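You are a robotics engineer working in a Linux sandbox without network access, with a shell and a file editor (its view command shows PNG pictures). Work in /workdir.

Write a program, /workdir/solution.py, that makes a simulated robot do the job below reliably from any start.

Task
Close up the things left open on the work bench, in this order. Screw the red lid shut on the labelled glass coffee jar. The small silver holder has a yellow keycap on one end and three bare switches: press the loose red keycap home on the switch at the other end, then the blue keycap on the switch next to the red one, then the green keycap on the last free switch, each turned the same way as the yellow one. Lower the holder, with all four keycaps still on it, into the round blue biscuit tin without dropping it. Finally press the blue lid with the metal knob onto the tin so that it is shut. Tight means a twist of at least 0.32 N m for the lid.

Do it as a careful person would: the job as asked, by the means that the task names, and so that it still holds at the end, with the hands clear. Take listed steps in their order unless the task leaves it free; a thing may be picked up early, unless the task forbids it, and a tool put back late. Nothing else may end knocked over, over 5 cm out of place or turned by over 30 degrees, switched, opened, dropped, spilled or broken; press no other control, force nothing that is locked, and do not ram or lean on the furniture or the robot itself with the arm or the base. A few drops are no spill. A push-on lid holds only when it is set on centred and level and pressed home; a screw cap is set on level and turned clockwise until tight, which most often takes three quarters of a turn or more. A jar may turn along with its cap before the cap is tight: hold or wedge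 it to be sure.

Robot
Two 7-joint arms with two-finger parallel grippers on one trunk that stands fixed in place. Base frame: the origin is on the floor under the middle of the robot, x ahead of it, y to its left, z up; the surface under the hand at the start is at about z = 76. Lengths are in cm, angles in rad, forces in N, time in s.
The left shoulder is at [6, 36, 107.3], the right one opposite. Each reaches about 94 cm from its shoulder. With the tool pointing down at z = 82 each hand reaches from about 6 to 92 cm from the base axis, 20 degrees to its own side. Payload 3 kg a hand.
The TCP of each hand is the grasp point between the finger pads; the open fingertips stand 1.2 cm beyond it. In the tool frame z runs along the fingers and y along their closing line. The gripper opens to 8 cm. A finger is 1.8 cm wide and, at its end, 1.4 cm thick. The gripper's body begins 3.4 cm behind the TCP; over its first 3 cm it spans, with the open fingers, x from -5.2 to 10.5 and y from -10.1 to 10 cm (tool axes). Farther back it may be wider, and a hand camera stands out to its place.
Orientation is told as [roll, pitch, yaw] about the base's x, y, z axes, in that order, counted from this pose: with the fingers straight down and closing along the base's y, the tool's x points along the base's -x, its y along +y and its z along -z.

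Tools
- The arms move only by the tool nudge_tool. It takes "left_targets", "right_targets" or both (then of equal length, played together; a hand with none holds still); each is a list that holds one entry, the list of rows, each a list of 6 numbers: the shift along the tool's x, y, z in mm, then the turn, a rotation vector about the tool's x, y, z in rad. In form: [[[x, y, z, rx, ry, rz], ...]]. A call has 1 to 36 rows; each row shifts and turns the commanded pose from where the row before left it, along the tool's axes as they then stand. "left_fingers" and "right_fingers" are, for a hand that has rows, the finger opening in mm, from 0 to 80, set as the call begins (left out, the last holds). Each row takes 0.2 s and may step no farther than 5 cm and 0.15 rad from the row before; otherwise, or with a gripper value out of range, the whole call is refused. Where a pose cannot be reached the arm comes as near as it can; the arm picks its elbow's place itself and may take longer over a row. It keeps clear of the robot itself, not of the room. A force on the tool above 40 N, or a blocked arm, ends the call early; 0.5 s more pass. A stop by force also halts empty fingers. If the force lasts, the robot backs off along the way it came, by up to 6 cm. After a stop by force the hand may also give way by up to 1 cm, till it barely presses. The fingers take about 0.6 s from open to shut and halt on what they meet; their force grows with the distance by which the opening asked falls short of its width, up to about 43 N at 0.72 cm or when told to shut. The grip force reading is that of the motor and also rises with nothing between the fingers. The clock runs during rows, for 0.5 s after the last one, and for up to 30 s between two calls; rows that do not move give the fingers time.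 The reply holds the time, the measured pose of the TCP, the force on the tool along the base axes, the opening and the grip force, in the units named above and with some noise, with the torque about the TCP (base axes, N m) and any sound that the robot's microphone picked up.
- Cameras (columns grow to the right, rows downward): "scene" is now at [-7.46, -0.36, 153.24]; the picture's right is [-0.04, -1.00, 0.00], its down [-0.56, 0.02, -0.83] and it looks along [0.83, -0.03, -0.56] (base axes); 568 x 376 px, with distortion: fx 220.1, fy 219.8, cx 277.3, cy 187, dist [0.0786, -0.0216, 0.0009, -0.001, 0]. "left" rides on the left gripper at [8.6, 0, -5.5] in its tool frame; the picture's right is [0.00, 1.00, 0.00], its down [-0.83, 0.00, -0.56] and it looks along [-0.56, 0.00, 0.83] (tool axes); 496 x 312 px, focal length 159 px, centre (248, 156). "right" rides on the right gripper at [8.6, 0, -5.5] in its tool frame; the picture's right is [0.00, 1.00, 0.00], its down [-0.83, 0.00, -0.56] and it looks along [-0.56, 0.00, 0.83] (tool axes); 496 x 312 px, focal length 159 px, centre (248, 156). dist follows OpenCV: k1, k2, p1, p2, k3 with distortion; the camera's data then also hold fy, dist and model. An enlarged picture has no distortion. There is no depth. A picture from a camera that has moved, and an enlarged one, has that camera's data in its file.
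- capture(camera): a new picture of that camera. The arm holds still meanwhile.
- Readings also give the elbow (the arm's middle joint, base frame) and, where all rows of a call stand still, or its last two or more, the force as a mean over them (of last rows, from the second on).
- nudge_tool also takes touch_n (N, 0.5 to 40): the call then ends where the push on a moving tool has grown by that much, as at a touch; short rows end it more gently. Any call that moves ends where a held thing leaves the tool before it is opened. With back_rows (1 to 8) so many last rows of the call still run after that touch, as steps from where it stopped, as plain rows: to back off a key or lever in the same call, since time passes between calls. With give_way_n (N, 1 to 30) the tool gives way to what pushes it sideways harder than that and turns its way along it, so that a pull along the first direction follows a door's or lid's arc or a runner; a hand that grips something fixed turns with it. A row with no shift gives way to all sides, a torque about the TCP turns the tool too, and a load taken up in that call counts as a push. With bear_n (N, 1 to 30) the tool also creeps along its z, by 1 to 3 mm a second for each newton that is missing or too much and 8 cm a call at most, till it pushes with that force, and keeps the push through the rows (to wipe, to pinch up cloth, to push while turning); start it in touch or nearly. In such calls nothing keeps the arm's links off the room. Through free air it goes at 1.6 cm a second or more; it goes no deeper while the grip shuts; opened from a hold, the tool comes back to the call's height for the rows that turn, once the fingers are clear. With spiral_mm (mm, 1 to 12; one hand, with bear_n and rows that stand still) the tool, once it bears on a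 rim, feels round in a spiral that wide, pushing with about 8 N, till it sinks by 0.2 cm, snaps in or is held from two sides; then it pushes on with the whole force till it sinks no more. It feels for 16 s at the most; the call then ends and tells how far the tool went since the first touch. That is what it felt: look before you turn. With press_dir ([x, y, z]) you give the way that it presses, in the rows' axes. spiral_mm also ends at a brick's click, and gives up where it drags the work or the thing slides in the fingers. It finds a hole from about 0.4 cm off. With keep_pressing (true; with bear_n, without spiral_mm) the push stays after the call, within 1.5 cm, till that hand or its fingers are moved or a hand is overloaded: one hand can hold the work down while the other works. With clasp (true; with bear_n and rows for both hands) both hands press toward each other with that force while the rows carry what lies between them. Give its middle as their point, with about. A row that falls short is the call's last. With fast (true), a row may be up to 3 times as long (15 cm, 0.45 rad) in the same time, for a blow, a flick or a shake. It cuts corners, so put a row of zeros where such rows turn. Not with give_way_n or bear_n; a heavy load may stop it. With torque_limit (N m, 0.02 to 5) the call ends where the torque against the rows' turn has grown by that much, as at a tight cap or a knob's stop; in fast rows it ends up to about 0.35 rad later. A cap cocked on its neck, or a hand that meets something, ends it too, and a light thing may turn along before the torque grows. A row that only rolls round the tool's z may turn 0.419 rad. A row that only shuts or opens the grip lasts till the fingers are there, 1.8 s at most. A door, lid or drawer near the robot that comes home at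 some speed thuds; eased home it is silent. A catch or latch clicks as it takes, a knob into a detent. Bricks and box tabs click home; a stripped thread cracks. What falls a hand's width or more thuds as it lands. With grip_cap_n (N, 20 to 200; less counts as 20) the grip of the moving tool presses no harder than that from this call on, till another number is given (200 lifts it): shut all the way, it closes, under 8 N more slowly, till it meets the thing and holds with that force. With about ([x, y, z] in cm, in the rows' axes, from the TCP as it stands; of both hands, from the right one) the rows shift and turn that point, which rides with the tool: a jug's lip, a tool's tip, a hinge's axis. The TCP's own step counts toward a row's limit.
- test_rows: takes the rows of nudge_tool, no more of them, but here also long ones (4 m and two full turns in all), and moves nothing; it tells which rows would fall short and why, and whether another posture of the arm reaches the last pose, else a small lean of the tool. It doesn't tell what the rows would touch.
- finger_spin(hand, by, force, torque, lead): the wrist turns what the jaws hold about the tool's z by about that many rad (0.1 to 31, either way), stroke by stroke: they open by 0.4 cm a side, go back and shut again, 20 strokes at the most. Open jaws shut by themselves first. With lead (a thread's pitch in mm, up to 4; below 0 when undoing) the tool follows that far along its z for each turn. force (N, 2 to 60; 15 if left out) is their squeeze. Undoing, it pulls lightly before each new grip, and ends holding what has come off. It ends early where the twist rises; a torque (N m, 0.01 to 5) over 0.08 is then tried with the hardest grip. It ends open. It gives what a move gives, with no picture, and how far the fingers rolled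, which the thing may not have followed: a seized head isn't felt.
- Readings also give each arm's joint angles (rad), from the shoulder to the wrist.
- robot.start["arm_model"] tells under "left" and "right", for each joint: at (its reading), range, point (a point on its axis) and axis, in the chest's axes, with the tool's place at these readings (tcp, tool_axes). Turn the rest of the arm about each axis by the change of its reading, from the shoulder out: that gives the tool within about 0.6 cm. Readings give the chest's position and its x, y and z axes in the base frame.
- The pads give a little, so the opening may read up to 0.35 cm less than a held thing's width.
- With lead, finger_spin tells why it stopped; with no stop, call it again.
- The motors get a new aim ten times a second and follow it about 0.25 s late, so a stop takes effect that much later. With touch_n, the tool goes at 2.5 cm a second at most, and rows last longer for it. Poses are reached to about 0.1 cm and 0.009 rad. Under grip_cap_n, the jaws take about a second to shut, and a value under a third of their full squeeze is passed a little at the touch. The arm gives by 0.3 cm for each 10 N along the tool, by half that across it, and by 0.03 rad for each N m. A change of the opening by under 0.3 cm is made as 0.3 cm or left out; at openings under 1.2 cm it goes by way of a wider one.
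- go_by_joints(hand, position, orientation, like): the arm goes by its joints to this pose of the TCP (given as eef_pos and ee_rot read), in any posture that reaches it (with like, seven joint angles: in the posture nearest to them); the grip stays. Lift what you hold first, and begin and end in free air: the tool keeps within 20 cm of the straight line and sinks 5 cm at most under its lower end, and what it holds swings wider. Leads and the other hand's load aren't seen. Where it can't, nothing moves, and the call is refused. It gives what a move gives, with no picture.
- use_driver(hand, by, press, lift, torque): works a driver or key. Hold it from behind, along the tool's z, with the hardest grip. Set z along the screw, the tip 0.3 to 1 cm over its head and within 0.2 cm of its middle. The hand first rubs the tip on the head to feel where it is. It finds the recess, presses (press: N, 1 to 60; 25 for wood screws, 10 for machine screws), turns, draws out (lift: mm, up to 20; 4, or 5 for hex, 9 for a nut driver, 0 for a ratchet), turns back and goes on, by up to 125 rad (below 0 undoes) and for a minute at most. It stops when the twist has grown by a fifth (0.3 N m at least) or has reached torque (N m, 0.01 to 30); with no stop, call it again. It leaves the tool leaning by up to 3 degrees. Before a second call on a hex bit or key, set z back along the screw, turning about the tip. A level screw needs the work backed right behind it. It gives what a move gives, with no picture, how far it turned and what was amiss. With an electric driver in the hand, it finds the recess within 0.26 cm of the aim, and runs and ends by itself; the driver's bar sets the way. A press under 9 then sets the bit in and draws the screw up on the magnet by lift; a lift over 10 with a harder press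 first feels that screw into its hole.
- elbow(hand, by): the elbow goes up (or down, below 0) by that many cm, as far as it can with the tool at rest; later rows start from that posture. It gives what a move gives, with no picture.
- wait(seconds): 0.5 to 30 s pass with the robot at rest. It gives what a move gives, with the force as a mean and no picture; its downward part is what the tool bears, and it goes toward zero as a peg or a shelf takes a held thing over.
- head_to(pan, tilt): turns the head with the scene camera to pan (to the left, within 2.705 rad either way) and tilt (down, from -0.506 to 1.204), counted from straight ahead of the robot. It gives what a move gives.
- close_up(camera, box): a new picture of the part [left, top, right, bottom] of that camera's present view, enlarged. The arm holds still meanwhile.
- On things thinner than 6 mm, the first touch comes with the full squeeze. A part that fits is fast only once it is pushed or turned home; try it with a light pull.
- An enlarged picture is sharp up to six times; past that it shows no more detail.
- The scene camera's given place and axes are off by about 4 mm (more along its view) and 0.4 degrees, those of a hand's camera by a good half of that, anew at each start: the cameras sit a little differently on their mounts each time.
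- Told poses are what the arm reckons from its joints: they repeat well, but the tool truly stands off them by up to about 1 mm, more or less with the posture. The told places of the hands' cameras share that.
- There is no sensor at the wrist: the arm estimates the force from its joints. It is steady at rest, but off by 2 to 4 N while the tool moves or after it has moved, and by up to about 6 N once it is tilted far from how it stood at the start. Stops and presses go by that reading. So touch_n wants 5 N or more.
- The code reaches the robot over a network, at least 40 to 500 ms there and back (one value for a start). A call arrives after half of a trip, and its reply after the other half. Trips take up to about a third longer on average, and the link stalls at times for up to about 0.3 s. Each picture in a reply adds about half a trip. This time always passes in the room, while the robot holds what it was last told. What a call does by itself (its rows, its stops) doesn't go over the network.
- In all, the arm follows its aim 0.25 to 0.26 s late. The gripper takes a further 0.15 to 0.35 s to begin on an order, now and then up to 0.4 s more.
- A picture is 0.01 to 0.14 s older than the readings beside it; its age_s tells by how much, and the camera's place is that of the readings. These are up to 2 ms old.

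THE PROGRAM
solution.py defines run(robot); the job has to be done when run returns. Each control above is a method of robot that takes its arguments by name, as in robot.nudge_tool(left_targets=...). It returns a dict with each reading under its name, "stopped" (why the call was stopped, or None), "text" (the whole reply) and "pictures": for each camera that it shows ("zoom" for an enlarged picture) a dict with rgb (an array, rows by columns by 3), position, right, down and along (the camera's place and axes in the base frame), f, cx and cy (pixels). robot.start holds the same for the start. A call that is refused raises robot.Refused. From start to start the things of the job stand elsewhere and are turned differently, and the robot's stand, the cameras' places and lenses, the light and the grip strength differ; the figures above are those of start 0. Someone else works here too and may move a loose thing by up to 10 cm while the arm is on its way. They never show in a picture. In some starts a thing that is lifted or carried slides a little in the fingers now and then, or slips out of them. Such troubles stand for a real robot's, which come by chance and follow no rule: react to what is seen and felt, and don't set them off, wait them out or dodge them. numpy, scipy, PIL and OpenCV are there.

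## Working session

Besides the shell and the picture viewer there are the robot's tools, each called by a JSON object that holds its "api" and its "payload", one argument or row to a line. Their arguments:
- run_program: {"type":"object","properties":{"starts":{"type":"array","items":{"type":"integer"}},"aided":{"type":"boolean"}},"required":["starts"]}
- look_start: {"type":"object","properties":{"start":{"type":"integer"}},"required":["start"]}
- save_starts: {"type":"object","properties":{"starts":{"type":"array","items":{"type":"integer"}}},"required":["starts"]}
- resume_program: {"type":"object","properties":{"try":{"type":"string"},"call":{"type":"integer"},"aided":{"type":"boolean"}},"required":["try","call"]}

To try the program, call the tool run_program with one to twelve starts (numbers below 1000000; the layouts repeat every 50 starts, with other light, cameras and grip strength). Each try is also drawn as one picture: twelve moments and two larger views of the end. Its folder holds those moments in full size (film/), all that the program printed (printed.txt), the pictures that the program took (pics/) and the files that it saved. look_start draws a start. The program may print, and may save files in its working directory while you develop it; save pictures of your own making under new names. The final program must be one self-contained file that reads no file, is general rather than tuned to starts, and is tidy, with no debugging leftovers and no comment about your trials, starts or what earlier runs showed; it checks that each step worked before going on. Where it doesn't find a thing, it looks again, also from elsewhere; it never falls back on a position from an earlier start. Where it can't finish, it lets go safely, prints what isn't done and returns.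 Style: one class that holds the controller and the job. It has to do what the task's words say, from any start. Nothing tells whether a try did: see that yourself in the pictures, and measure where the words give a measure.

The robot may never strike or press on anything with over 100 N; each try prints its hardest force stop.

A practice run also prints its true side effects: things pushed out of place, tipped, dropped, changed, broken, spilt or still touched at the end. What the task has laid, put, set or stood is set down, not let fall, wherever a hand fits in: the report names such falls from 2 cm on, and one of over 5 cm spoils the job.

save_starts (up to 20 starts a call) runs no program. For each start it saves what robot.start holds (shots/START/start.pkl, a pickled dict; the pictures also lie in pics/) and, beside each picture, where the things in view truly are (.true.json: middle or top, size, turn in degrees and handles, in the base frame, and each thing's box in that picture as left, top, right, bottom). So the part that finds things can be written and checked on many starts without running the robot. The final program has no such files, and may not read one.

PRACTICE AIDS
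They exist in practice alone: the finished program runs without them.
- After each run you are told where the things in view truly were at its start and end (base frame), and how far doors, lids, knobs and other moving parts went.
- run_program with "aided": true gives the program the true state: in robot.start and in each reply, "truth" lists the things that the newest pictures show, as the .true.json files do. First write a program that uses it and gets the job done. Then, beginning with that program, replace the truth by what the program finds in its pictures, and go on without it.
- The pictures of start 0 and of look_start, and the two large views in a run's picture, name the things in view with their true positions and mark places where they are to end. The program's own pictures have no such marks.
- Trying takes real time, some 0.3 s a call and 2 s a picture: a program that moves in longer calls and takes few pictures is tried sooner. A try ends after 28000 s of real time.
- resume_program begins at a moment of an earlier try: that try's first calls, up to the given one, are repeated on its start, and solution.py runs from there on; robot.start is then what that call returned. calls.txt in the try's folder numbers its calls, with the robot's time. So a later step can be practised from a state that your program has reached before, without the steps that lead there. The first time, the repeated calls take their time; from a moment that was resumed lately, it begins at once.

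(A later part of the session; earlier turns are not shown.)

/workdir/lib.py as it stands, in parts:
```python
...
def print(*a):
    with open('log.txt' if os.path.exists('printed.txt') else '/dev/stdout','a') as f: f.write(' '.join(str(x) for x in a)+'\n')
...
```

```bash
cd /workdir && grep -n "twist_tight<" runs/057_start228/log.txt | cut -c1-420; echo; sed -n 352,384p runs/057_start223/log.txt | cut -c1-330; echo; grep -nE "lay_on_switch|snap|INHAND|press<" runs/057_start228/log.txt | cut -c1-200
```

```text
120: 88 213.5 l set_fingers<twist_tight<tighten_lid [58.15 25.64 92.04  1.02 -0.   -0.  ] F [-1.1, 0.6, 0.6] Tz 0.08 g 6.5 22.5  
121: 89 218.6 l twist_tight<tighten_lid<close_jar [58.24 25.64 92.02  0.5   0.    0.  ] F [-2.4, 1.0, -0.1] Tz -0.02 g 6.5 23.3  ['stopped in row 15 (left hand): the torque grew by the amount asked; the commanded pose is now the measured one']
122: 90 219.7 l twist_tight<tighten_lid<close_jar [58.23 25.68 92.03  0.46 -0.    0.  ] F [-0.6, 0.6, -0.2] Tz -0.09 g 6.5 22.5  ['stopped in row 4 (left hand): the torque grew by the amount asked; the commanded pose is now the measured one']
123: 91 221.1 l set_fingers<twist_tight<tighten_lid [58.23 25.68 92.04  0.47 -0.    0.  ] F [-1.5, 0.0, -0.4] Tz 0.2 g 7.99 0.0  

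      ERR left green keycap [0.07 0.18] yaw 0.010 tilt 0 seen 0.0 76.0 [76.0, 76.9]
232 470.6 l travel<inspect<fit_keycap [67.94  1.75 81.14 -1.81  0.   -0.  ] F [0.1, 0.0, 0.7] Tz 0.05 g 2.85 0.0  
233 close_up left green keycap
      blob green 3.3
      locate Q 0.86 [67.99  1.78 76.   -0.23  0.    0.  ]
      locate Q 0.92 [67.97  1.79 76.   -0.23  0.    0.  ]
      read_letter [0.96 0.25 0.71 0.26]
      ERR left green keycap [0.07 0.19] yaw 0.011 tilt 0 seen 0.0 76.0 [76.0, 76.9]
234 474.2 l travel<fetch<fit_keycap [67.96  1.77 81.73 -0.58 -0.   -0.  ] F [-0.8, 0.6, -0.3] Tz 0.06 g 2.85 0.1  
235 close_up left green keycap
      blob green 3.5
      locate Q 1.00 [67.98  1.75 76.   -0.23  0.    0.  ]
      locate Q 1.00 [67.98  1.75 76.   -0.2   0.    0.  ]
      read_letter [0.96 0.26 0.67 0.22]
      ERR left green keycap [0.08 0.15] yaw 0.013 tilt 0 seen 0.0 76.0 [76.0, 76.9]
236 475.3 l take<fetch<fit_keycap [67.96  1.77 81.73 -0.58 -0.   -0.  ] F [-0.8, 0.5, -0.3] Tz 0.07 g 2.85 0.0  
237 478.0 l lower<take<fetch [67.98  1.75 77.57 -0.58 -0.   -0.  ] F [-0.5, 0.3, 0.3] Tz 0.07 g 2.85 0.1  
238 479.4 l set_fingers<pinch_keycap<take [67.97  1.75 77.56 -0.58 -0.   -0.  ] F [-0.5, 0.3, 0.3] Tz 0.07 g 2.0 2.1  
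239 481.5 l pinch_keycap<take<fetch [68.09  1.67 77.31 -0.58 -0.01 -0.  ] F [-0.4, 0.8, 5.5] Tz 0.04 g 2.04 3.4  
240 482.6 l pinch_keycap<take<fetch [67.96  1.73 77.3  -0.58 -0.   -0.  ] F [0.6, -1.2, 2.3] Tz 0.08 g 2.04 2.9  
241 484.6 l set_fingers<pinch_keycap<take [68.11  1.64 78.13 -0.58 -0.01  0.  ] F [1.3, 0.7, 5.8] Tz -0.09 g 1.33 3.1  ['stopped in row 1 (left hand): the force on the tool passed its limit at 40 N (the readings are from after the ']
242 486.1 l pinch_keycap<take<fetch [68.01  1.68 78.12 -0.58 -0.    0.  ] F [-0.4, -0.2, 7.8] Tz -0.01 g 1.37 0.1  
243 488.1 l set_fingers<take<fetch [67.99  1.7  78.14 -0.58  0.    0.  ] F [-1.1, -0.3, 2.1] Tz -0.02 g 2.77 0.0  
244 489.8 l take<fetch<fit_keycap [67.92  1.74 81.6  -0.58  0.01 -0.  ] F [0.6, 0.1, -0.7] Tz -0.16 g 2.77 0.1  
245 close_up left green keycap
      blob green 3.3
      locate Q 0.92 [68.29  2.3  76.   -0.58  0.    0.  ]
      locate Q 0.80 [68.29  2.31 76.   -0.58  0.    0.  ]
      read_letter [0.94 0.27 0.75 0.24]
      ERR left green keycap [0.09 0.1 ] yaw 0.016 tilt 0 seen 0.0 76.0 [76.0, 76.9]
TROUBLE Trouble('the green keycap lies awkwardly') 
PRINT trouble: the green keycap lies awkwardly
246 491.8 l set_fingers<recover<_run_code [67.92  1.74 81.6  -0.58  0.01 -0.  ] F [0.6, 0.2, -0.5] Tz -0.16 g 3.96 0.1  

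98:      INHAND red lid q 0.96 [ 0.05 -0.05 -0.01] roll 0.000 ('true', array([ 0.09, -0.05,  0.7 ]), 0)
171:      INHAND red keycap q 1.00 [-0.09 -0.02 -0.04] roll 0.129 ('true', array([-0.05, -0.06,  0.63]), 7)
172:122 284.9 l travel<hover_over_switch<lay_on_switch [76.48  4.81 80.71 -2.92 -0.    0.  ] F [-2.6, 1.4, -0.1] Tz 0.17 g 1.68 5.3 ([76.5, 4.9, 80.1], 8) 
178:      INHAND red keycap q 1.00 [-0.03  0.07 -0.03] roll 0.134 ('true', array([ 0.09, -0.01,  0.61]), 8)
179:125 286.9 l lay_on_switch<fit_keycap<_run_code [76.48  4.8  79.79 -2.92 -0.    0.  ] F [-2.0, 0.2, 1.9] Tz 0.27 g 1.68 5.3 ([76.5, 4.8, 79.2], 8) 
180:126 288.8 l lay_on_switch<fit_keycap<_run_code [76.49  4.82 79.2  -2.92 -0.    0.  ] F [-0.5, 1.3, 5.9] Tz 0.24 g 1.66 4.9 ([76.5, 4.9, 78.6], 9) 
181:127 291.2 l set_fingers<lay_on_switch<fit_keycap [76.49  4.79 79.3  -2.92 -0.    0.  ] F [-1.1, 1.6, 0.0] Tz 0.15 g 2.57 0.1  
185:131 297.7 l press<press_home<fit_keycap [76.53  4.74 80.23 -2.92  0.    0.01] F [-2.8, 2.2, 8.7] Tz 0.11 g 0.0 17.5  
186:132 299.2 l press<press_home<fit_keycap [76.48  4.75 80.11 -2.92  0.    0.01] F [-5.0, 3.2, 11.5] Tz 0.1 g 0.0 18.2  ['heard: snap']
187:133 300.4 l press<press_home<fit_keycap [76.48  4.75 80.12 -2.92  0.    0.01] F [-0.9, 1.5, 3.6] Tz 0.11 g 0.0 18.3  
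213:      INHAND blue keycap q 0.91 [-0.08 -0.13  0.03] roll 0.121 ('true', array([ 0.06, -0.19,  0.65]), 7)
214:148 332.0 l travel<hover_over_switch<lay_on_switch [73.9   4.21 80.78 -2.92  0.    0.  ] F [-1.5, 1.2, 0.4] Tz -0.03 g 1.66 6.0 ([74.0, 4.3, 80.1], 7) 
221:      INHAND blue keycap q 0.97 [-0.04  0.04  0.12] roll 0.125 ('true', array([0.16, 0.01, 0.68]), 7)
222:151 333.5 l lay_on_switch<fit_keycap<_run_code [74.01  4.22 79.81 -2.92  0.    0.  ] F [-1.1, 0.5, 1.3] Tz 0.15 g 1.66 5.9 ([74.1, 4.3, 79.1], 7) 
223:152 334.2 l settle<lay_on_switch<fit_keycap [74.12  4.17 79.73 -2.93  0.    0.  ] F [-0.9, 0.4, 1.4] Tz 0.11 g 1.66 5.8 ([74.2, 4.3, 79.1], 7) 
224:153 335.0 l settle<lay_on_switch<fit_keycap [74.12  4.18 79.76 -2.92  0.    0.  ] F [-0.4, 0.2, 0.4] Tz 0.07 g 1.66 6.2 ([74.2, 4.3, 79.1], 7) 
225:154 336.9 l lay_on_switch<fit_keycap<_run_code [74.15  4.19 79.24 -2.92  0.    0.  ] F [-1.6, 0.3, 5.2] Tz 0.18 g 1.66 5.5 ([74.3, 4.3, 78.6], 7) 
226:155 339.4 l set_fingers<lay_on_switch<fit_keycap [74.16  4.2  79.34 -2.92  0.    0.  ] F [-0.4, 0.9, -0.2] Tz 0.12 g 2.54 0.1  
230:159 346.0 l press<press_home<fit_keycap [74.17  4.18 80.07 -2.92  0.    0.  ] F [-0.8, 0.8, 6.3] Tz 0.13 g 0.0 18.5  
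231:160 347.6 l press<press_home<fit_keycap [74.22  4.17 80.05 -2.92  0.    0.  ] F [-1.5, 0.5, 10.8] Tz 0.13 g 0.0 18.0  
232:161 349.1 l press<press_home<fit_keycap [74.28  4.15 80.03 -2.92  0.01  0.  ] F [-1.5, 0.5, 15.2] Tz 0.13 g 0.0 18.0  
233:162 350.5 l press<press_home<fit_keycap [74.18  4.18 80.07 -2.92  0.    0.  ] F [-0.6, 0.7, 5.3] Tz 0.13 g 0.0 18.4  
254:175 367.4 l travel<hover_over_switch<lay_on_switch [74.07  4.25 80.47 -2.92  0.    0.  ] F [-1.1, 0.4, 0.1] Tz 0.16 g 1.68 5.8 ([74.0, 4.3, 80.1], 2) 
261:      INHAND blue keycap q 0.94 [-0.2   0.02  0.14] roll 0.034 ('true', array([-0.02,  0.01,  0.37]), 2)
262:178 369.4 l lay_on_switch<fit_keycap<_run_code [74.13  4.26 79.46 -2.92  0.    0.  ] F [-1.3, 1.8, 1.1] Tz 0.16 g 1.68 6.3 ([74.1, 4.2, 79.1], 2) 
263:179 370.1 l settle<lay_on_switch<fit_keycap [74.13  4.27 79.47 -2.92  0.    0.  ] F [-1.2, 1.7, 1.1] Tz 0.17 g 1.68 6.3 ([74.1, 4.2, 79.1], 2) 
264:180 370.9 l settle<lay_on_switch<fit_keycap [74.22  4.25 79.47 -2.92  0.    0.  ] F [-1.3, 1.7, 1.0] Tz 0.13 g 1.68 5.3 ([74.2, 4.2, 79.1], 2) 
265:181 371.7 l settle<lay_on_switch<fit_keycap [74.13  4.25 79.46 -2.92  0.    0.  ] F [-0.3, 1.2, 0.2] Tz 0.08 g 1.68 6.5 ([74.1, 4.2, 79.1], 2) 
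266:182 372.4 l settle<lay_on_switch<fit_keycap [74.12  4.25 79.46 -2.92  0.    0.  ] F [-0.3, 1.2, 0.3] Tz 0.09 g 1.68 5.9 ([74.1, 4.2, 79.1], 2) 
267:183 373.2 l settle<lay_on_switch<fit_keycap [74.22  4.21 79.46 -2.92  0.    0.  ] F [-0.7, 1.0, 0.3] Tz 0.1 g 1.68 6.4 ([74.1, 4.2, 79.1], 2) 
268:184 373.9 l settle<lay_on_switch<fit_keycap [74.22  4.22 79.47 -2.92  0.    0.  ] F [-0.6, 1.0, 0.3] Tz 0.09 g 1.68 6.1 ([74.2, 4.2, 79.1], 2) 
269:185 375.9 l lay_on_switch<fit_keycap<_run_code [74.27  4.17 78.91 -2.92  0.    0.  ] F [-1.3, 0.3, 4.8] Tz 0.16 g 1.68 6.2 ([74.2, 4.2, 78.6], 2) 
270:186 377.5 l set_fingers<lay_on_switch<fit_keycap [74.18  4.19 78.8  -2.92  0.    0.  ] F [0.3, 0.1, 2.5] Tz 0.19 g 2.57 0.0  
274:190 384.3 l press<press_home<fit_keycap [74.15  4.14 80.22 -2.92  0.01  0.  ] F [-1.7, 1.6, 8.3] Tz 0.13 g 0.0 18.4  
275:191 385.9 l press<press_home<fit_keycap [74.18  4.17 80.13 -2.92  0.    0.  ] F [-3.5, 2.4, 12.8] Tz 0.1 g 0.0 18.9  ['heard: snap']
276:192 387.0 l press<press_home<fit_keycap [74.13  4.17 80.14 -2.92  0.    0.  ] F [1.1, 0.2, 3.5] Tz 0.1 g 0.0 18.5  
390:      INHAND green keycap q 1.00 [ 0.05  0.11 -0.  ] roll -0.171 ('true', array([-0.03,  0.16,  0.76]), 10)
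391:260 512.4 r travel<hover_over_switch<lay_on_switch [70.95  1.82 80.73  2.7   0.    0.  ] F [-0.6, 0.4, -1.9] Tz -0.09 g 1.68 4.6 ([70.9, 1.8, 80.0], 10) 
392:261 514.7 r travel<hover_over_switch<lay_on_switch [71.54  3.7  80.76  3.36  0.    0.  ] F [-1.2, -0.2, -0.8] Tz -0.2 g 1.68 4.6 ([71.6, 3.6, 80.0], 10) 
399:      INHAND green keycap q 0.88 [-0.06  0.05  0.16] roll -0.170 ('true', array([0.06, 0.12, 0.76]), 10)
400:264 516.2 r lay_on_switch<fit_keycap<_run_code [71.75  3.6  79.74  3.35  0.    0.  ] F [-0.5, 0.0, -0.8] Tz -0.08 g 1.68 4.3 ([71.8, 3.6, 79.0], 10) 
401:265 518.1 r lay_on_switch<fit_keycap<_run_code [71.79  3.59 79.06  3.35  0.    0.  ] F [-0.9, -0.8, 2.7] Tz -0.12 g 1.68 4.9 ([71.8, 3.6, 78.6], 1) 
402:266 520.1 r set_fingers<lay_on_switch<fit_keycap [71.79  3.58 79.07  3.35  0.    0.  ] F [-0.3, 0.1, -1.0] Tz -0.12 g 2.59 0.1  
406:270 526.6 r press<press_home<fit_keycap [71.85  3.68 80.23  3.35  0.    0.  ] F [-1.5, -2.7, 9.2] Tz -0.05 g 0.0 18.2  
407:271 528.1 r press<press_home<fit_keycap [71.85  3.66 80.12  3.35  0.    0.  ] F [-2.6, -3.7, 12.0] Tz -0.09 g 0.0 18.4  ['heard: snap']
408:272 529.3 r press<press_home<fit_keycap [71.84  3.66 80.13  3.35  0.    0.  ] F [2.7, -1.2, 3.3] Tz -0.09 g 0.0 18.0  
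463:307 603.6 r press<shut_tin<_run_code [ 69.57 -27.19  86.35   0.    -0.     0.  ] F [-4.6, 0.8, 6.0] Tz -0.1 g 2.02 23.1 ([69.6, -27.2, 84.8], 0) ['heard: snap']
464:308 604.4 r press<shut_tin<_run_code [ 69.57 -27.2   86.35   0.    -0.     0.  ] F [-1.5, 2.9, 2.1] Tz -0.1 g 2.02 22.6 ([69.6, -27.2, 84.8], 0) 
469:313 612.6 r press<press_home<shut_tin [ 69.63 -27.31  87.7   -0.01  -0.     0.  ] F [-4.2, -1.5, 9.2] Tz -0.24 g 0.0 17.9  
470:314 613.6 r press<press_home<shut_tin [ 69.63 -27.31  87.7   -0.01  -0.     0.  ] F [-2.2, -1.0, 3.7] Tz -0.26 g 0.0 17.9  
```

View /workdir/runs/057_start228/film.png

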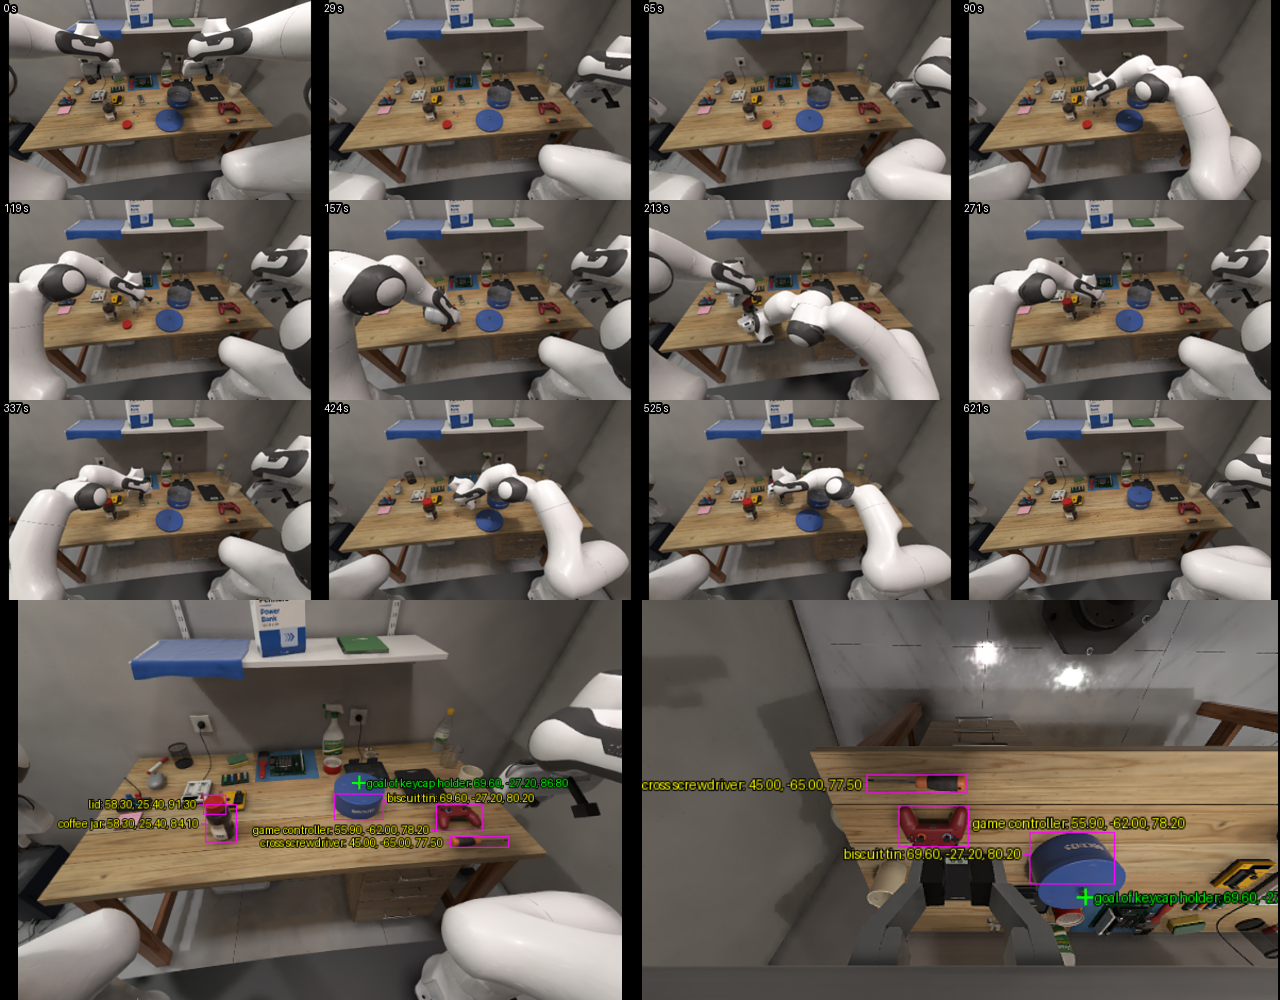

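```bash
cd /workdir && cp job.py solution.py && awk 'length>118{print FILENAME": "FNR": "length}' solution.py; python - <<'E'
import ast,re,collections
src=open('solution.py').read(); t=ast.parse(src)
words=collections.Counter(re.findall(r'[A-Za-z_][A-Za-z_0-9]*',src))
names=set()
for n in ast.walk(t):
    if isinstance(n,(ast.FunctionDef,ast.ClassDef)): names.add(n.name)
    elif isinstance(n,ast.Name) and isinstance(n.ctx,ast.Store): names.add(n.id)
    elif isinstance(n,ast.Attribute) and isinstance(n.ctx,ast.Store): names.add(n.attr)
    elif isinstance(n,ast.alias): names.add(n.asname or n.name)
    elif isinstance(n,ast.arg): names.add(n.arg)
print('used once:',[n for n in names if words[n]<2])
for f in ast.walk(t):
    if isinstance(f,ast.FunctionDef):
        st={n.id for n in ast.walk(f) if isinstance(n,ast.Name) and isinstance(n.ctx,ast.Store)}|{a.arg for a in f.args.args}
        ld={n.id for n in ast.walk(f) if isinstance(n,ast.Name) and isinstance(n.ctx,ast.Load)}
        u=st-ld-{'_','self'}
        if u: print(f.name,u)
E
grep -nE "open\(|truth|pickle|np\.load|imread|imwrite|print\(|start [0-9]|trial|debug|TODO" solution.py
```

```text
used once: ['__init__']
search {'score'}
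382:        trial = pose.copy()
383:        trial[free] = values
384:        return [((pixels(view, blend @ placed(points, trial)) - edge) * normal).sum(axis=1)
658:    def footprint(name, place):
683:            points, margin = np.vstack([points, self.footprint(name, np.r_[centre, pose[3] - yaw])]), 0.4
762:        points = self.footprint(name, place)
1644:                print('trouble:', why)
1656:            print('done:', steps.pop(0)[0])
1659:            print('not done:', name)
```

{"api": "run_program", "payload": {
  "starts": [40,41,42,43,44,45,46,47,48,49],
  "aided": false
}}

```text
start 40: the program ran to its end; ended at 756 s after 338 calls; force stops 0; side effects: none; picture: runs/058_start40/film.png
truly, at the start (base frame, cm): coffee jar middle [59.5, 34.0, 84.1], turned -139.0 degrees; keycap holder middle [64.6, 11.0, 77.0], turned -165.0 degrees; biscuit tin middle [70.0, -17.0, 80.2], turned -90.0 degrees; lid middle [50.5, -6.0, 77.7], turned -90.0 degrees; lid middle [49.0, 24.0, 77.3], turned -90.0 degrees; blue keycap middle [61.0, 20.0, 76.5], turned 0.0 degrees; yellow keycap middle [60.8, 10.0, 78.5], turned -165.0 degrees; green keycap middle [69.0, 0.0, 76.5], turned 0.0 degrees
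truly, at the end (base frame, cm): coffee jar middle [59.7, 35.2, 84.1], turned -137.0 degrees; keycap holder middle [72.7, -13.7, 77.4], turned -45.0 degrees; biscuit tin middle [69.8, -17.4, 80.2], turned -90.0 degrees; cross screwdriver middle [45.0, -55.0, 77.5], turned -90.0 degrees; lid middle [59.7, 35.2, 91.3], turned 97.0 degrees; game controller middle [55.9, -52.0, 78.2], turned -90.0 degrees
truly, parts that move: spare orange thumb stick turns from 0 (shut) to 22 (open) degrees: 0 at the start, 0 to 0 on the way, 0 at the end; spare blue thumb stick turns from 0 (shut) to 22 (open) degrees: 0 at the start, 0 to 0 on the way, 0 at the end; spare direction pad slides from 0 (shut) to 2 (open) mm: -0 at the start, -0 to -0 on the way, -0 at the end; charger switch turns from 10 (shut) to -10 (open) degrees: 10 at the start, 10 to 10 on the way, 10 at the end; test button slides from 0 (shut) to 2 (open) mm: -0 at the start, -0 to -0 on the way, -0 at the end; spare back bumper slides from 0 (shut) to 1 (open) mm: -0 at the start, -0 to -0 on the way, -0 at the end; spare next bumper slides from 0 (shut) to 1 (open) mm: -0 at the start, -0 to -0 on the way, -0 at the end; kitchen scale tare button slides from 0 (shut) to 2 (open) mm: -0 at the start, -0 to -0 on the way, -0 at the end
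done: finding the things
done: reading the yellow keycap
done: screwing the jar shut
done: fitting the red keycap
done: fitting the blue keycap
done: fitting the green keycap
done: lowering the holder into the tin
done: shutting the tin
done: standing the jar back

start 41: the program ran to its end; ended at 737 s after 343 calls; force stops 0; side effects: none; picture: runs/058_start41/film.png
truly, at the start (base frame, cm): coffee jar middle [56.7, 32.8, 84.1], turned -146.0 degrees; keycap holder middle [70.5, 5.5, 77.0], turned 2.0 degrees; biscuit tin middle [70.0, -22.0, 80.2], turned -90.0 degrees; cell tester middle [75.0, 29.0, 77.8], turned -90.0 degrees; lid middle [49.0, 19.0, 77.3], turned -90.0 degrees; blue keycap middle [61.0, 15.0, 76.5], turned 0.0 degrees; charger switch middle [77.0, 41.6, 78.9], turned to 10.0 degrees (shut 10.0, open -10.0); red keycap middle [69.0, 15.0, 76.5], turned 0.0 degrees; lid middle [50.5, -11.0, 77.7], turned -90.0 degrees; microfibre cloth middle [95.9, 32.4, 127.0], its own corners [[82.4, 49.3, 122.8], [82.9, 17.1, 122.3], [111.2, 16.1, 127.4], [111.4, 48.5, 127.3]], 94% lying open; cell charger middle [82.0, 45.0, 78.1], turned -90.0 degrees; yellow keycap middle [74.4, 5.6, 78.5], turned 2.0 degrees; rechargeable cell middle [90.9, 31.8, 76.9], turned 7.0 degrees; rechargeable cell middle [90.5, 34.7, 76.9], turned 7.0 degrees; rechargeable cell middle [91.2, 28.9, 76.9], turned 7.0 degrees; cell tray middle [91.0, 30.5, 76.5], turned -83.0 degrees
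truly, at the end (base frame, cm): coffee jar middle [56.8, 32.9, 84.1], turned -144.0 degrees; keycap holder middle [73.4, -19.4, 77.4], turned 123.0 degrees; biscuit tin middle [69.6, -22.2, 80.2], turned -90.0 degrees; cross screwdriver middle [45.0, -60.0, 77.5], turned -90.0 degrees; spare orange thumb stick middle [57.2, -59.7, 81.1], turned to 0.0 degrees (shut 0.0, open 22.0); lid middle [56.8, 32.9, 91.3], turned 95.0 degrees; game controller middle [55.9, -57.0, 78.2], turned -90.0 degrees
truly, parts that move: charger switch turns from 10 (shut) to -10 (open) degrees: 10 at the start, 10 to 10 on the way, 10 at the end; spare blue thumb stick turns from 0 (shut) to 22 (open) degrees: 0 at the start, 0 to 0 on the way, 0 at the end; spare orange thumb stick turns from 0 (shut) to 22 (open) degrees: 0 at the start, 0 to 0 on the way, 0 at the end; spare direction pad slides from 0 (shut) to 2 (open) mm: -0 at the start, -0 to -0 on the way, -0 at the end; test button slides from 0 (shut) to 2 (open) mm: -0 at the start, -0 to -0 on the way, -0 at the end; spare back bumper slides from 0 (shut) to 1 (open) mm: -0 at the start, -0 to -0 on the way, -0 at the end; tester bay spring slides from 0 (shut) to 3 (open) mm: -0 at the start, -0 to -0 on the way, -0 at the end; spray bottle trigger turns from 0 (shut) to 20 (open) degrees: -0 at the start, -0 to -0 on the way, -0 at the end
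done: finding the things
done: reading the yellow keycap
done: screwing the jar shut
done: fitting the red keycap
done: fitting the blue keycap
done: fitting the green keycap
done: lowering the holder into the tin
done: shutting the tin
done: standing the jar back

start 42: the program ran to its end; ended at 668 s after 365 calls; force stops 0; side effects: none; picture: runs/058_start42/film.png
truly, at the start (base frame, cm): coffee jar middle [48.3, 35.3, 84.1], turned 59.0 degrees; keycap holder middle [65.8, 3.9, 77.0], turned -158.0 degrees; biscuit tin middle [65.0, -22.0, 80.2], turned -90.0 degrees; lid middle [45.5, -11.0, 77.7], turned -90.0 degrees; lid middle [44.0, 19.0, 77.3], turned -90.0 degrees; blue keycap middle [56.0, 15.0, 76.5], turned 0.0 degrees; green keycap middle [64.0, -5.0, 76.5], turned 0.0 degrees; red keycap middle [64.0, 15.0, 76.5], turned 0.0 degrees; test button middle [70.0, 31.2, 78.1], slid to -0.0 (shut 0.0, open 0.2); spare direction pad middle [53.1, -52.1, 80.3], slid to -0.0 (shut 0.0, open 0.2); cell tester middle [70.0, 29.0, 77.8], turned -90.0 degrees; spare blue thumb stick middle [52.2, -54.0, 81.1], turned to 0.0 degrees (shut 0.0, open 22.0); yellow keycap middle [62.2, 2.4, 78.5], turned -158.0 degrees; spare back bumper middle [55.5, -53.0, 79.8], slid to -0.0 (shut 0.0, open 0.1); charger switch middle [72.0, 41.6, 78.9], turned to 10.0 degrees (shut 10.0, open -10.0); microfibre cloth middle [90.9, 32.4, 127.0], its own corners [[77.4, 49.3, 122.8], [77.9, 17.1, 122.3], [106.2, 16.1, 127.4], [106.4, 48.5, 127.3]], 94% lying open
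truly, at the end (base frame, cm): coffee jar middle [48.6, 35.5, 84.1], turned 51.0 degrees; keycap holder middle [62.4, -25.2, 77.4], turned 135.0 degrees; biscuit tin middle [65.3, -21.8, 80.2], turned -90.0 degrees; lid middle [48.6, 35.5, 91.3], turned 85.0 degrees; cross screwdriver middle [40.0, -60.0, 77.5], turned -90.0 degrees; spare blue thumb stick middle [52.2, -54.0, 81.1], turned to 0.0 degrees (shut 0.0, open 22.0); spare orange thumb stick middle [52.2, -59.7, 81.1], turned to 0.0 degrees (shut 0.0, open 22.0); spare direction pad middle [53.1, -52.1, 80.3], slid to -0.0 (shut 0.0, open 0.2); game controller middle [50.9, -57.0, 78.2], turned -90.0 degrees; kitchen scale tare button middle [63.4, -57.5, 77.9], slid to -0.0 (shut 0.0, open 0.2)
truly, parts that move: test button slides from 0 (shut) to 2 (open) mm: -0 at the start, -0 to -0 on the way, -0 at the end; spare direction pad slides from 0 (shut) to 2 (open) mm: -0 at the start, -0 to -0 on the way, -0 at the end; spare blue thumb stick turns from 0 (shut) to 22 (open) degrees: 0 at the start, 0 to 0 on the way, 0 at the end; spare back bumper slides from 0 (shut) to 1 (open) mm: -0 at the start, -0 to -0 on the way, -0 at the end; charger switch turns from 10 (shut) to -10 (open) degrees: 10 at the start, 10 to 10 on the way, 10 at the end; spare orange thumb stick turns from 0 (shut) to 22 (open) degrees: 0 at the start, 0 to 0 on the way, 0 at the end; kitchen scale tare button slides from 0 (shut) to 2 (open) mm: -0 at the start, -0 to -0 on the way, -0 at the end; spare brake trigger slides from 0 (shut) to 4 (open) mm: -0 at the start, -0 to -0 on the way, -0 at the end
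done: finding the things
done: reading the yellow keycap
done: screwing the jar shut
done: fitting the red keycap
done: fitting the blue keycap
done: fitting the green keycap
done: lowering the holder into the tin
done: shutting the tin
done: standing the jar back

start 43: the program ran to its end; ended at 699 s after 328 calls; force stops 0; side effects: none; picture: runs/058_start43/film.png
truly, at the start (base frame, cm): coffee jar middle [72.1, 17.4, 84.1], turned 149.0 degrees; keycap holder middle [65.2, 4.0, 77.0], turned -30.0 degrees; biscuit tin middle [65.0, -22.0, 80.2], turned -90.0 degrees; lid middle [44.0, 19.0, 77.3], turned -90.0 degrees; blue keycap middle [56.0, 15.0, 76.5], turned 0.0 degrees; test button middle [70.0, 31.2, 78.1], slid to -0.0 (shut 0.0, open 0.2); red keycap middle [64.0, 15.0, 76.5], turned 0.0 degrees; cell tester middle [70.0, 29.0, 77.8], turned -90.0 degrees; spare direction pad middle [53.1, -52.1, 80.3], slid to -0.0 (shut 0.0, open 0.2); microfibre cloth middle [90.9, 32.4, 127.0], its own corners [[77.4, 49.3, 122.8], [77.9, 17.1, 122.3], [106.2, 16.2, 127.4], [106.4, 48.5, 127.3]], 94% lying open; charger switch middle [72.0, 41.6, 78.9], turned to 10.0 degrees (shut 10.0, open -10.0); spare blue thumb stick middle [52.2, -53.9, 81.1], turned to 0.0 degrees (shut 0.0, open 22.0); notebook middle [93.8, -24.1, 127.6], turned -93.0 degrees; spare back bumper middle [55.5, -53.0, 79.8], slid to -0.0 (shut 0.0, open 0.1); yellow keycap middle [68.6, 2.1, 78.5], turned -30.0 degrees; lid middle [45.5, -11.0, 77.7], turned -90.0 degrees
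truly, at the end (base frame, cm): coffee jar middle [73.9, 17.7, 84.1], turned 147.0 degrees; keycap holder middle [62.6, -25.3, 77.4], turned -45.0 degrees; biscuit tin middle [65.6, -21.7, 80.2], turned -90.0 degrees; cross screwdriver middle [40.0, -60.0, 77.5], turned -90.0 degrees; game controller middle [50.9, -57.0, 78.2], turned -90.0 degrees
truly, parts that move: test button slides from 0 (shut) to 2 (open) mm: -0 at the start, -0 to -0 on the way, -0 at the end; spare direction pad slides from 0 (shut) to 2 (open) mm: -0 at the start, -0 to -0 on the way, -0 at the end; charger switch turns from 10 (shut) to -10 (open) degrees: 10 at the start, 10 to 10 on the way, 10 at the end; spare blue thumb stick turns from 0 (shut) to 22 (open) degrees: 0 at the start, 0 to 0 on the way, 0 at the end; spare back bumper slides from 0 (shut) to 1 (open) mm: -0 at the start, -0 to -0 on the way, -0 at the end; spare orange thumb stick turns from 0 (shut) to 22 (open) degrees: 0 at the start, 0 to 0 on the way, 0 at the end; spare next bumper slides from 0 (shut) to 1 (open) mm: -0 at the start, -0 to -0 on the way, -0 at the end; kitchen scale tare button slides from 0 (shut) to 2 (open) mm: -0 at the start, -0 to -0 on the way, -0 at the end
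done: finding the things
done: reading the yellow keycap
done: screwing the jar shut
done: fitting the red keycap
done: fitting the blue keycap
done: fitting the green keycap
done: lowering the holder into the tin
done: shutting the tin
done: standing the jar back

start 44: the program ran to its end; ended at 817 s after 454 calls; force stops 0; side effects: none; picture: runs/058_start44/film.png
truly, at the start (base frame, cm): coffee jar middle [61.9, 42.1, 84.1], turned -59.0 degrees; keycap holder middle [59.7, 7.6, 77.0], turned -34.0 degrees; biscuit tin middle [65.0, -22.0, 80.2], turned -90.0 degrees; test button middle [70.0, 31.2, 78.1], slid to -0.0 (shut 0.0, open 0.2); cell tester middle [70.0, 29.0, 77.8], turned -90.0 degrees; charger switch middle [72.0, 41.6, 78.9], turned to 10.0 degrees (shut 10.0, open -10.0); blue keycap middle [56.0, 15.0, 76.5], turned 0.0 degrees; lid middle [44.0, 19.0, 77.3], turned -90.0 degrees; red keycap middle [64.0, 15.0, 76.5], turned 0.0 degrees; notebook middle [93.8, -24.1, 127.6], turned -93.0 degrees; yellow keycap middle [62.9, 5.4, 78.5], turned -34.0 degrees; cell charger middle [77.0, 45.0, 78.1], turned -90.0 degrees; microfibre cloth middle [90.9, 32.4, 127.0], its own corners [[77.4, 49.3, 122.8], [77.9, 17.1, 122.3], [106.2, 16.1, 127.4], [106.4, 48.5, 127.3]], 94% lying open; rechargeable cell middle [85.9, 31.8, 76.9], turned 7.0 degrees; rechargeable cell middle [85.5, 34.7, 76.9], turned 7.0 degrees; rechargeable cell middle [86.2, 28.9, 76.9], turned 7.0 degrees
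truly, at the end (base frame, cm): coffee jar middle [62.0, 42.4, 84.1], turned -57.0 degrees; keycap holder middle [62.7, -25.3, 77.4], turned 135.0 degrees; biscuit tin middle [65.6, -21.6, 80.2], turned -90.0 degrees; cross screwdriver middle [40.0, -60.0, 77.5], turned -90.0 degrees; spare blue thumb stick middle [52.2, -54.0, 81.1], turned to 0.0 degrees (shut 0.0, open 22.0); spare orange thumb stick middle [52.2, -59.7, 81.1], turned to 0.0 degrees (shut 0.0, open 22.0); spare direction pad middle [53.1, -52.1, 80.3], slid to -0.0 (shut 0.0, open 0.2); game controller middle [50.9, -57.0, 78.2], turned -90.0 degrees; lid middle [62.0, 42.4, 91.3], turned 105.0 degrees
truly, parts that move: test button slides from 0 (shut) to 2 (open) mm: -0 at the start, -0 to -0 on the way, -0 at the end; charger switch turns from 10 (shut) to -10 (open) degrees: 10 at the start, 10 to 10 on the way, 10 at the end; spare blue thumb stick turns from 0 (shut) to 22 (open) degrees: 0 at the start, 0 to 0 on the way, 0 at the end; spare orange thumb stick turns from 0 (shut) to 22 (open) degrees: 0 at the start, 0 to 0 on the way, 0 at the end; spare direction pad slides from 0 (shut) to 2 (open) mm: -0 at the start, -0 to -0 on the way, -0 at the end; spare back bumper slides from 0 (shut) to 1 (open) mm: -0 at the start, -0 to -0 on the way, -0 at the end; spare next bumper slides from 0 (shut) to 1 (open) mm: -0 at the start, -0 to -0 on the way, -0 at the end; spare brake trigger slides from 0 (shut) to 4 (open) mm: -0 at the start, -0 to -0 on the way, -0 at the end
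done: finding the things
done: reading the yellow keycap
done: screwing the jar shut
done: fitting the red keycap
done: fitting the blue keycap
done: fitting the green keycap
done: lowering the holder into the tin
done: shutting the tin
done: standing the jar back

start 45: the program ran to its end; ended at 537 s after 282 calls; force stops 1, the hardest at 40 N; side effects: none; picture: runs/058_start45/film.png
truly, at the start (base frame, cm): coffee jar middle [51.4, 39.3, 84.1], turned 38.0 degrees; keycap holder middle [63.8, 1.5, 77.0], turned -20.0 degrees; biscuit tin middle [65.0, -27.0, 80.2], turned -90.0 degrees; lid middle [45.5, -16.0, 77.7], turned -90.0 degrees; test button middle [70.0, 26.2, 78.1], slid to -0.0 (shut 0.0, open 0.2); lid middle [44.0, 14.0, 77.3], turned -90.0 degrees; cell tester middle [70.0, 24.0, 77.8], turned -90.0 degrees; charger switch middle [72.0, 36.6, 78.9], turned to 10.0 degrees (shut 10.0, open -10.0); blue keycap middle [56.0, 10.0, 76.5], turned 0.0 degrees; green keycap middle [64.0, -10.0, 76.5], turned 0.0 degrees; red keycap middle [64.0, 10.0, 76.5], turned 0.0 degrees; spare direction pad middle [53.1, -57.1, 80.3], slid to -0.0 (shut 0.0, open 0.2); spare blue thumb stick middle [52.2, -58.9, 81.1], turned to 0.0 degrees (shut 0.0, open 22.0); spare back bumper middle [55.5, -58.0, 79.8], slid to -0.0 (shut 0.0, open 0.1); microfibre cloth middle [90.9, 27.4, 127.0], its own corners [[77.4, 44.3, 122.8], [77.9, 12.1, 122.3], [106.2, 11.2, 127.4], [106.4, 43.5, 127.3]], 94% lying open; cell charger middle [77.0, 40.0, 78.1], turned -90.0 degrees
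truly, at the end (base frame, cm): coffee jar middle [51.3, 39.1, 84.1], turned 39.0 degrees; keycap holder middle [68.8, -25.4, 77.4], turned -75.0 degrees; biscuit tin middle [64.9, -27.1, 80.2], turned -90.0 degrees; lid middle [51.3, 39.1, 91.3], turned 100.0 degrees; cross screwdriver middle [40.0, -65.0, 77.5], turned -90.0 degrees; game controller middle [50.9, -62.0, 78.2], turned -90.0 degrees; sticky notes middle [63.5, 62.0, 76.5], turned -85.0 degrees
truly, parts that move: test button slides from 0 (shut) to 2 (open) mm: -0 at the start, -0 to -0 on the way, -0 at the end; charger switch turns from 10 (shut) to -10 (open) degrees: 10 at the start, 10 to 10 on the way, 10 at the end; spare direction pad slides from 0 (shut) to 2 (open) mm: -0 at the start, -0 to -0 on the way, -0 at the end; spare blue thumb stick turns from 0 (shut) to 22 (open) degrees: 0 at the start, 0 to 0 on the way, 0 at the end; spare back bumper slides from 0 (shut) to 1 (open) mm: -0 at the start, -0 to -0 on the way, -0 at the end; spare orange thumb stick turns from 0 (shut) to 22 (open) degrees: 0 at the start, 0 to 0 on the way, 0 at the end; spare next bumper slides from 0 (shut) to 1 (open) mm: -0 at the start, -0 to -0 on the way, -0 at the end; tester bay spring slides from 0 (shut) to 3 (open) mm: -0 at the start, -0 to -0 on the way, -0 at the end
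done: finding the things
done: reading the yellow keycap
done: screwing the jar shut
done: fitting the red keycap
done: fitting the blue keycap
done: fitting the green keycap
done: lowering the holder into the tin
done: shutting the tin
done: standing the jar back

start 46: the program ran to its end; ended at 668 s after 359 calls; force stops 0; side effects: none; picture: runs/058_start46/film.png
truly, at the start (base frame, cm): coffee jar middle [63.0, 47.2, 84.1], turned -103.0 degrees; keycap holder middle [62.1, 13.7, 77.0], turned -164.0 degrees; biscuit tin middle [65.0, -17.0, 80.2], turned -90.0 degrees; lid middle [45.5, -6.0, 77.7], turned -90.0 degrees; lid middle [44.0, 24.0, 77.3], turned -90.0 degrees; blue keycap middle [56.0, 20.0, 76.5], turned 0.0 degrees; yellow keycap middle [58.3, 12.6, 78.5], turned -164.0 degrees; red keycap middle [64.0, 20.0, 76.5], turned 0.0 degrees; green keycap middle [64.0, 0.0, 76.5], turned 0.0 degrees; test button middle [70.0, 36.2, 78.1], slid to -0.0 (shut 0.0, open 0.2); cell tester middle [70.0, 34.0, 77.8], turned -90.0 degrees; microfibre cloth middle [90.9, 37.4, 127.0], its own corners [[77.4, 54.3, 122.8], [77.9, 22.1, 122.3], [106.2, 21.2, 127.4], [106.4, 53.5, 127.3]], 94% lying open; charger switch middle [72.0, 46.6, 78.9], turned to 10.0 degrees (shut 10.0, open -10.0); spare direction pad middle [53.1, -47.1, 80.3], slid to -0.0 (shut 0.0, open 0.2); spare blue thumb stick middle [52.2, -48.9, 81.1], turned to 0.0 degrees (shut 0.0, open 22.0); power bank box middle [87.8, 9.4, 136.5], turned -69.0 degrees
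truly, at the end (base frame, cm): coffee jar middle [63.3, 47.4, 84.1], turned -104.0 degrees; keycap holder middle [62.7, -20.3, 77.4], turned 135.0 degrees; biscuit tin middle [65.5, -16.6, 80.2], turned -90.0 degrees; cross screwdriver middle [40.0, -55.0, 77.5], turned -90.0 degrees; spare orange thumb stick middle [52.2, -54.6, 81.1], turned to 0.0 degrees (shut 0.0, open 22.0); spare blue thumb stick middle [52.2, -48.9, 81.1], turned to 0.0 degrees (shut 0.0, open 22.0); game controller middle [50.9, -52.0, 78.2], turned -90.0 degrees; lid middle [63.3, 47.4, 91.3], turned 108.0 degrees; spare direction pad middle [53.1, -47.1, 80.3], slid to -0.0 (shut 0.0, open 0.2); kitchen scale tare button middle [63.4, -52.5, 77.9], slid to -0.0 (shut 0.0, open 0.2)
truly, parts that move: test button slides from 0 (shut) to 2 (open) mm: -0 at the start, -0 to -0 on the way, -0 at the end; charger switch turns from 10 (shut) to -10 (open) degrees: 10 at the start, 10 to 10 on the way, 10 at the end; spare direction pad slides from 0 (shut) to 2 (open) mm: -0 at the start, -0 to -0 on the way, -0 at the end; spare blue thumb stick turns from 0 (shut) to 22 (open) degrees: 0 at the start, 0 to 0 on the way, 0 at the end; spare orange thumb stick turns from 0 (shut) to 22 (open) degrees: 0 at the start, 0 to 0 on the way, 0 at the end; spare back bumper slides from 0 (shut) to 1 (open) mm: -0 at the start, -0 to -0 on the way, -0 at the end; kitchen scale tare button slides from 0 (shut) to 2 (open) mm: -0 at the start, -0 to -0 on the way, -0 at the end; spare next bumper slides from 0 (shut) to 1 (open) mm: -0 at the start, -0 to -0 on the way, -0 at the end
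done: finding the things
done: reading the yellow keycap
done: screwing the jar shut
done: fitting the red keycap
done: fitting the blue keycap
done: fitting the green keycap
done: lowering the holder into the tin
done: shutting the tin
done: standing the jar back

start 47: the program ran to its end; ended at 674 s after 350 calls; force stops 1, the hardest at 40 N; side effects: none; picture: runs/058_start47/film.png
truly, at the start (base frame, cm): coffee jar middle [47.1, 33.8, 84.1], turned -52.0 degrees; keycap holder middle [70.2, 8.5, 77.0], turned 91.0 degrees; biscuit tin middle [65.0, -22.0, 80.2], turned -90.0 degrees; lid middle [44.0, 19.0, 77.3], turned -90.0 degrees; lid middle [45.5, -11.0, 77.7], turned -90.0 degrees; blue keycap middle [56.0, 15.0, 76.5], turned 0.0 degrees; red keycap middle [64.0, 15.0, 76.5], turned 0.0 degrees; green keycap middle [64.0, -5.0, 76.5], turned 0.0 degrees; yellow keycap middle [70.1, 12.4, 78.5], turned 91.0 degrees; cell tester middle [70.0, 29.0, 77.8], turned -90.0 degrees
truly, at the end (base frame, cm): coffee jar middle [47.4, 34.1, 84.1], turned -51.0 degrees; keycap holder middle [62.9, -25.2, 77.4], turned -46.0 degrees; biscuit tin middle [65.5, -21.7, 80.2], turned -90.0 degrees; lid middle [47.4, 34.1, 91.4], turned 63.0 degrees; cross screwdriver middle [40.0, -60.0, 77.5], turned -90.0 degrees; game controller middle [50.9, -57.0, 78.2], turned -90.0 degrees
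truly, parts that move: spare blue thumb stick turns from 0 (shut) to 22 (open) degrees: 0 at the start, 0 to 0 on the way, 0 at the end; spare orange thumb stick turns from 0 (shut) to 22 (open) degrees: 0 at the start, 0 to 0 on the way, 0 at the end; spare direction pad slides from 0 (shut) to 2 (open) mm: -0 at the start, -0 to -0 on the way, -0 at the end; spare back bumper slides from 0 (shut) to 1 (open) mm: -0 at the start, -0 to -0 on the way, -0 at the end; kitchen scale tare button slides from 0 (shut) to 2 (open) mm: -0 at the start, -0 to -0 on the way, -0 at the end; charger switch turns from 10 (shut) to -10 (open) degrees: 10 at the start, 10 to 10 on the way, 10 at the end; test button slides from 0 (shut) to 2 (open) mm: -0 at the start, -0 to -0 on the way, -0 at the end; spare brake trigger slides from 0 (shut) to 4 (open) mm: -0 at the start, -0 to -0 on the way, -0 at the end
done: finding the things
done: reading the yellow keycap
done: screwing the jar shut
done: fitting the red keycap
done: fitting the blue keycap
done: fitting the green keycap
done: lowering the holder into the tin
done: shutting the tin
done: standing the jar back

start 48: the program ran to its end; ended at 777 s after 398 calls; force stops 0; side effects: none; picture: runs/058_start48/film.png
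truly, at the start (base frame, cm): coffee jar middle [47.8, 37.5, 84.1], turned 178.0 degrees; keycap holder middle [74.6, 0.3, 77.0], turned -48.0 degrees; biscuit tin middle [75.0, -27.0, 80.2], turned -90.0 degrees; lid middle [54.0, 14.0, 77.3], turned -90.0 degrees; lid middle [55.5, -16.0, 77.7], turned -90.0 degrees; blue keycap middle [66.0, 10.0, 76.5], turned 0.0 degrees
truly, at the end (base frame, cm): coffee jar middle [47.6, 37.4, 84.1], turned 178.0 degrees; keycap holder middle [78.5, -25.3, 77.4], turned 105.0 degrees; biscuit tin middle [74.7, -27.1, 80.2], turned -90.0 degrees; lid middle [47.6, 37.4, 91.3], turned 100.0 degrees; cross screwdriver middle [50.0, -65.0, 77.5], turned -90.0 degrees; game controller middle [60.9, -62.0, 78.2], turned -90.0 degrees
truly, parts that move: charger switch turns from 10 (shut) to -10 (open) degrees: 10 at the start, 10 to 10 on the way, 10 at the end; test button slides from 0 (shut) to 2 (open) mm: -0 at the start, -0 to -0 on the way, -0 at the end; spare direction pad slides from 0 (shut) to 2 (open) mm: -0 at the start, -0 to -0 on the way, -0 at the end; spare blue thumb stick turns from 0 (shut) to 22 (open) degrees: 0 at the start, 0 to 0 on the way, 0 at the end; tester bay spring slides from 0 (shut) to 3 (open) mm: -0 at the start, -0 to -0 on the way, -0 at the end; left dock contact slides from 0 (shut) to 2 (open) mm: -0 at the start, -0 to -0 on the way, -0 at the end; right dock contact slides from 0 (shut) to 2 (open) mm: -0 at the start, -0 to -0 on the way, -0 at the end
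done: finding the things
done: reading the yellow keycap
done: screwing the jar shut
trouble: the red keycap slipped
done: fitting the red keycap
done: fitting the blue keycap
done: fitting the green keycap
done: lowering the holder into the tin
done: shutting the tin
done: standing the jar back

start 49: the program ran to its end; ended at 690 s after 384 calls; force stops 0; side effects: none; picture: runs/058_start49/film.png
truly, at the start (base frame, cm): coffee jar middle [43.3, 26.6, 84.1], turned 73.0 degrees; keycap holder middle [64.0, 2.1, 77.0], turned 146.0 degrees; biscuit tin middle [70.0, -27.0, 80.2], turned -90.0 degrees; lid middle [50.5, -16.0, 77.7], turned -90.0 degrees; lid middle [49.0, 14.0, 77.3], turned -90.0 degrees; blue keycap middle [61.0, 10.0, 76.5], turned 0.0 degrees; yellow keycap middle [60.8, 4.3, 78.5], turned 146.0 degrees; cell tester middle [75.0, 24.0, 77.8], turned -90.0 degrees; red keycap middle [69.0, 10.0, 76.5], turned 0.0 degrees
truly, at the end (base frame, cm): coffee jar middle [43.5, 26.6, 84.1], turned 73.0 degrees; keycap holder middle [73.5, -25.2, 77.4], turned -76.0 degrees; biscuit tin middle [69.7, -27.1, 80.2], turned -90.0 degrees; cross screwdriver middle [45.0, -65.0, 77.5], turned -90.0 degrees; lid middle [43.5, 26.6, 91.3], turned 158.0 degrees; spare blue thumb stick middle [57.2, -59.0, 81.1], turned to 0.0 degrees (shut 0.0, open 22.0); spare orange thumb stick middle [57.2, -64.7, 81.1], turned to 0.0 degrees (shut 0.0, open 22.0); game controller middle [55.9, -62.0, 78.2], turned -90.0 degrees
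truly, parts that move: spare blue thumb stick turns from 0 (shut) to 22 (open) degrees: 0 at the start, 0 to 0 on the way, 0 at the end; spare orange thumb stick turns from 0 (shut) to 22 (open) degrees: 0 at the start, 0 to 0 on the way, 0 at the end; charger switch turns from 10 (shut) to -10 (open) degrees: 10 at the start, 10 to 10 on the way, 10 at the end; test button slides from 0 (shut) to 2 (open) mm: -0 at the start, -0 to -0 on the way, -0 at the end; spare direction pad slides from 0 (shut) to 2 (open) mm: -0 at the start, -0 to -0 on the way, -0 at the end; spare back bumper slides from 0 (shut) to 1 (open) mm: -0 at the start, -0 to -0 on the way, -0 at the end; tester bay spring slides from 0 (shut) to 3 (open) mm: -0 at the start, -0 to -0 on the way, -0 at the end; spray bottle trigger turns from 0 (shut) to 20 (open) degrees: -0 at the start, -0 to -0 on the way, -0 at the end
done: finding the things
done: reading the yellow keycap
done: screwing the jar shut
done: fitting the red keycap
done: fitting the blue keycap
done: fitting the green keycap
done: lowering the holder into the tin
done: shutting the tin
done: standing the jar back
```

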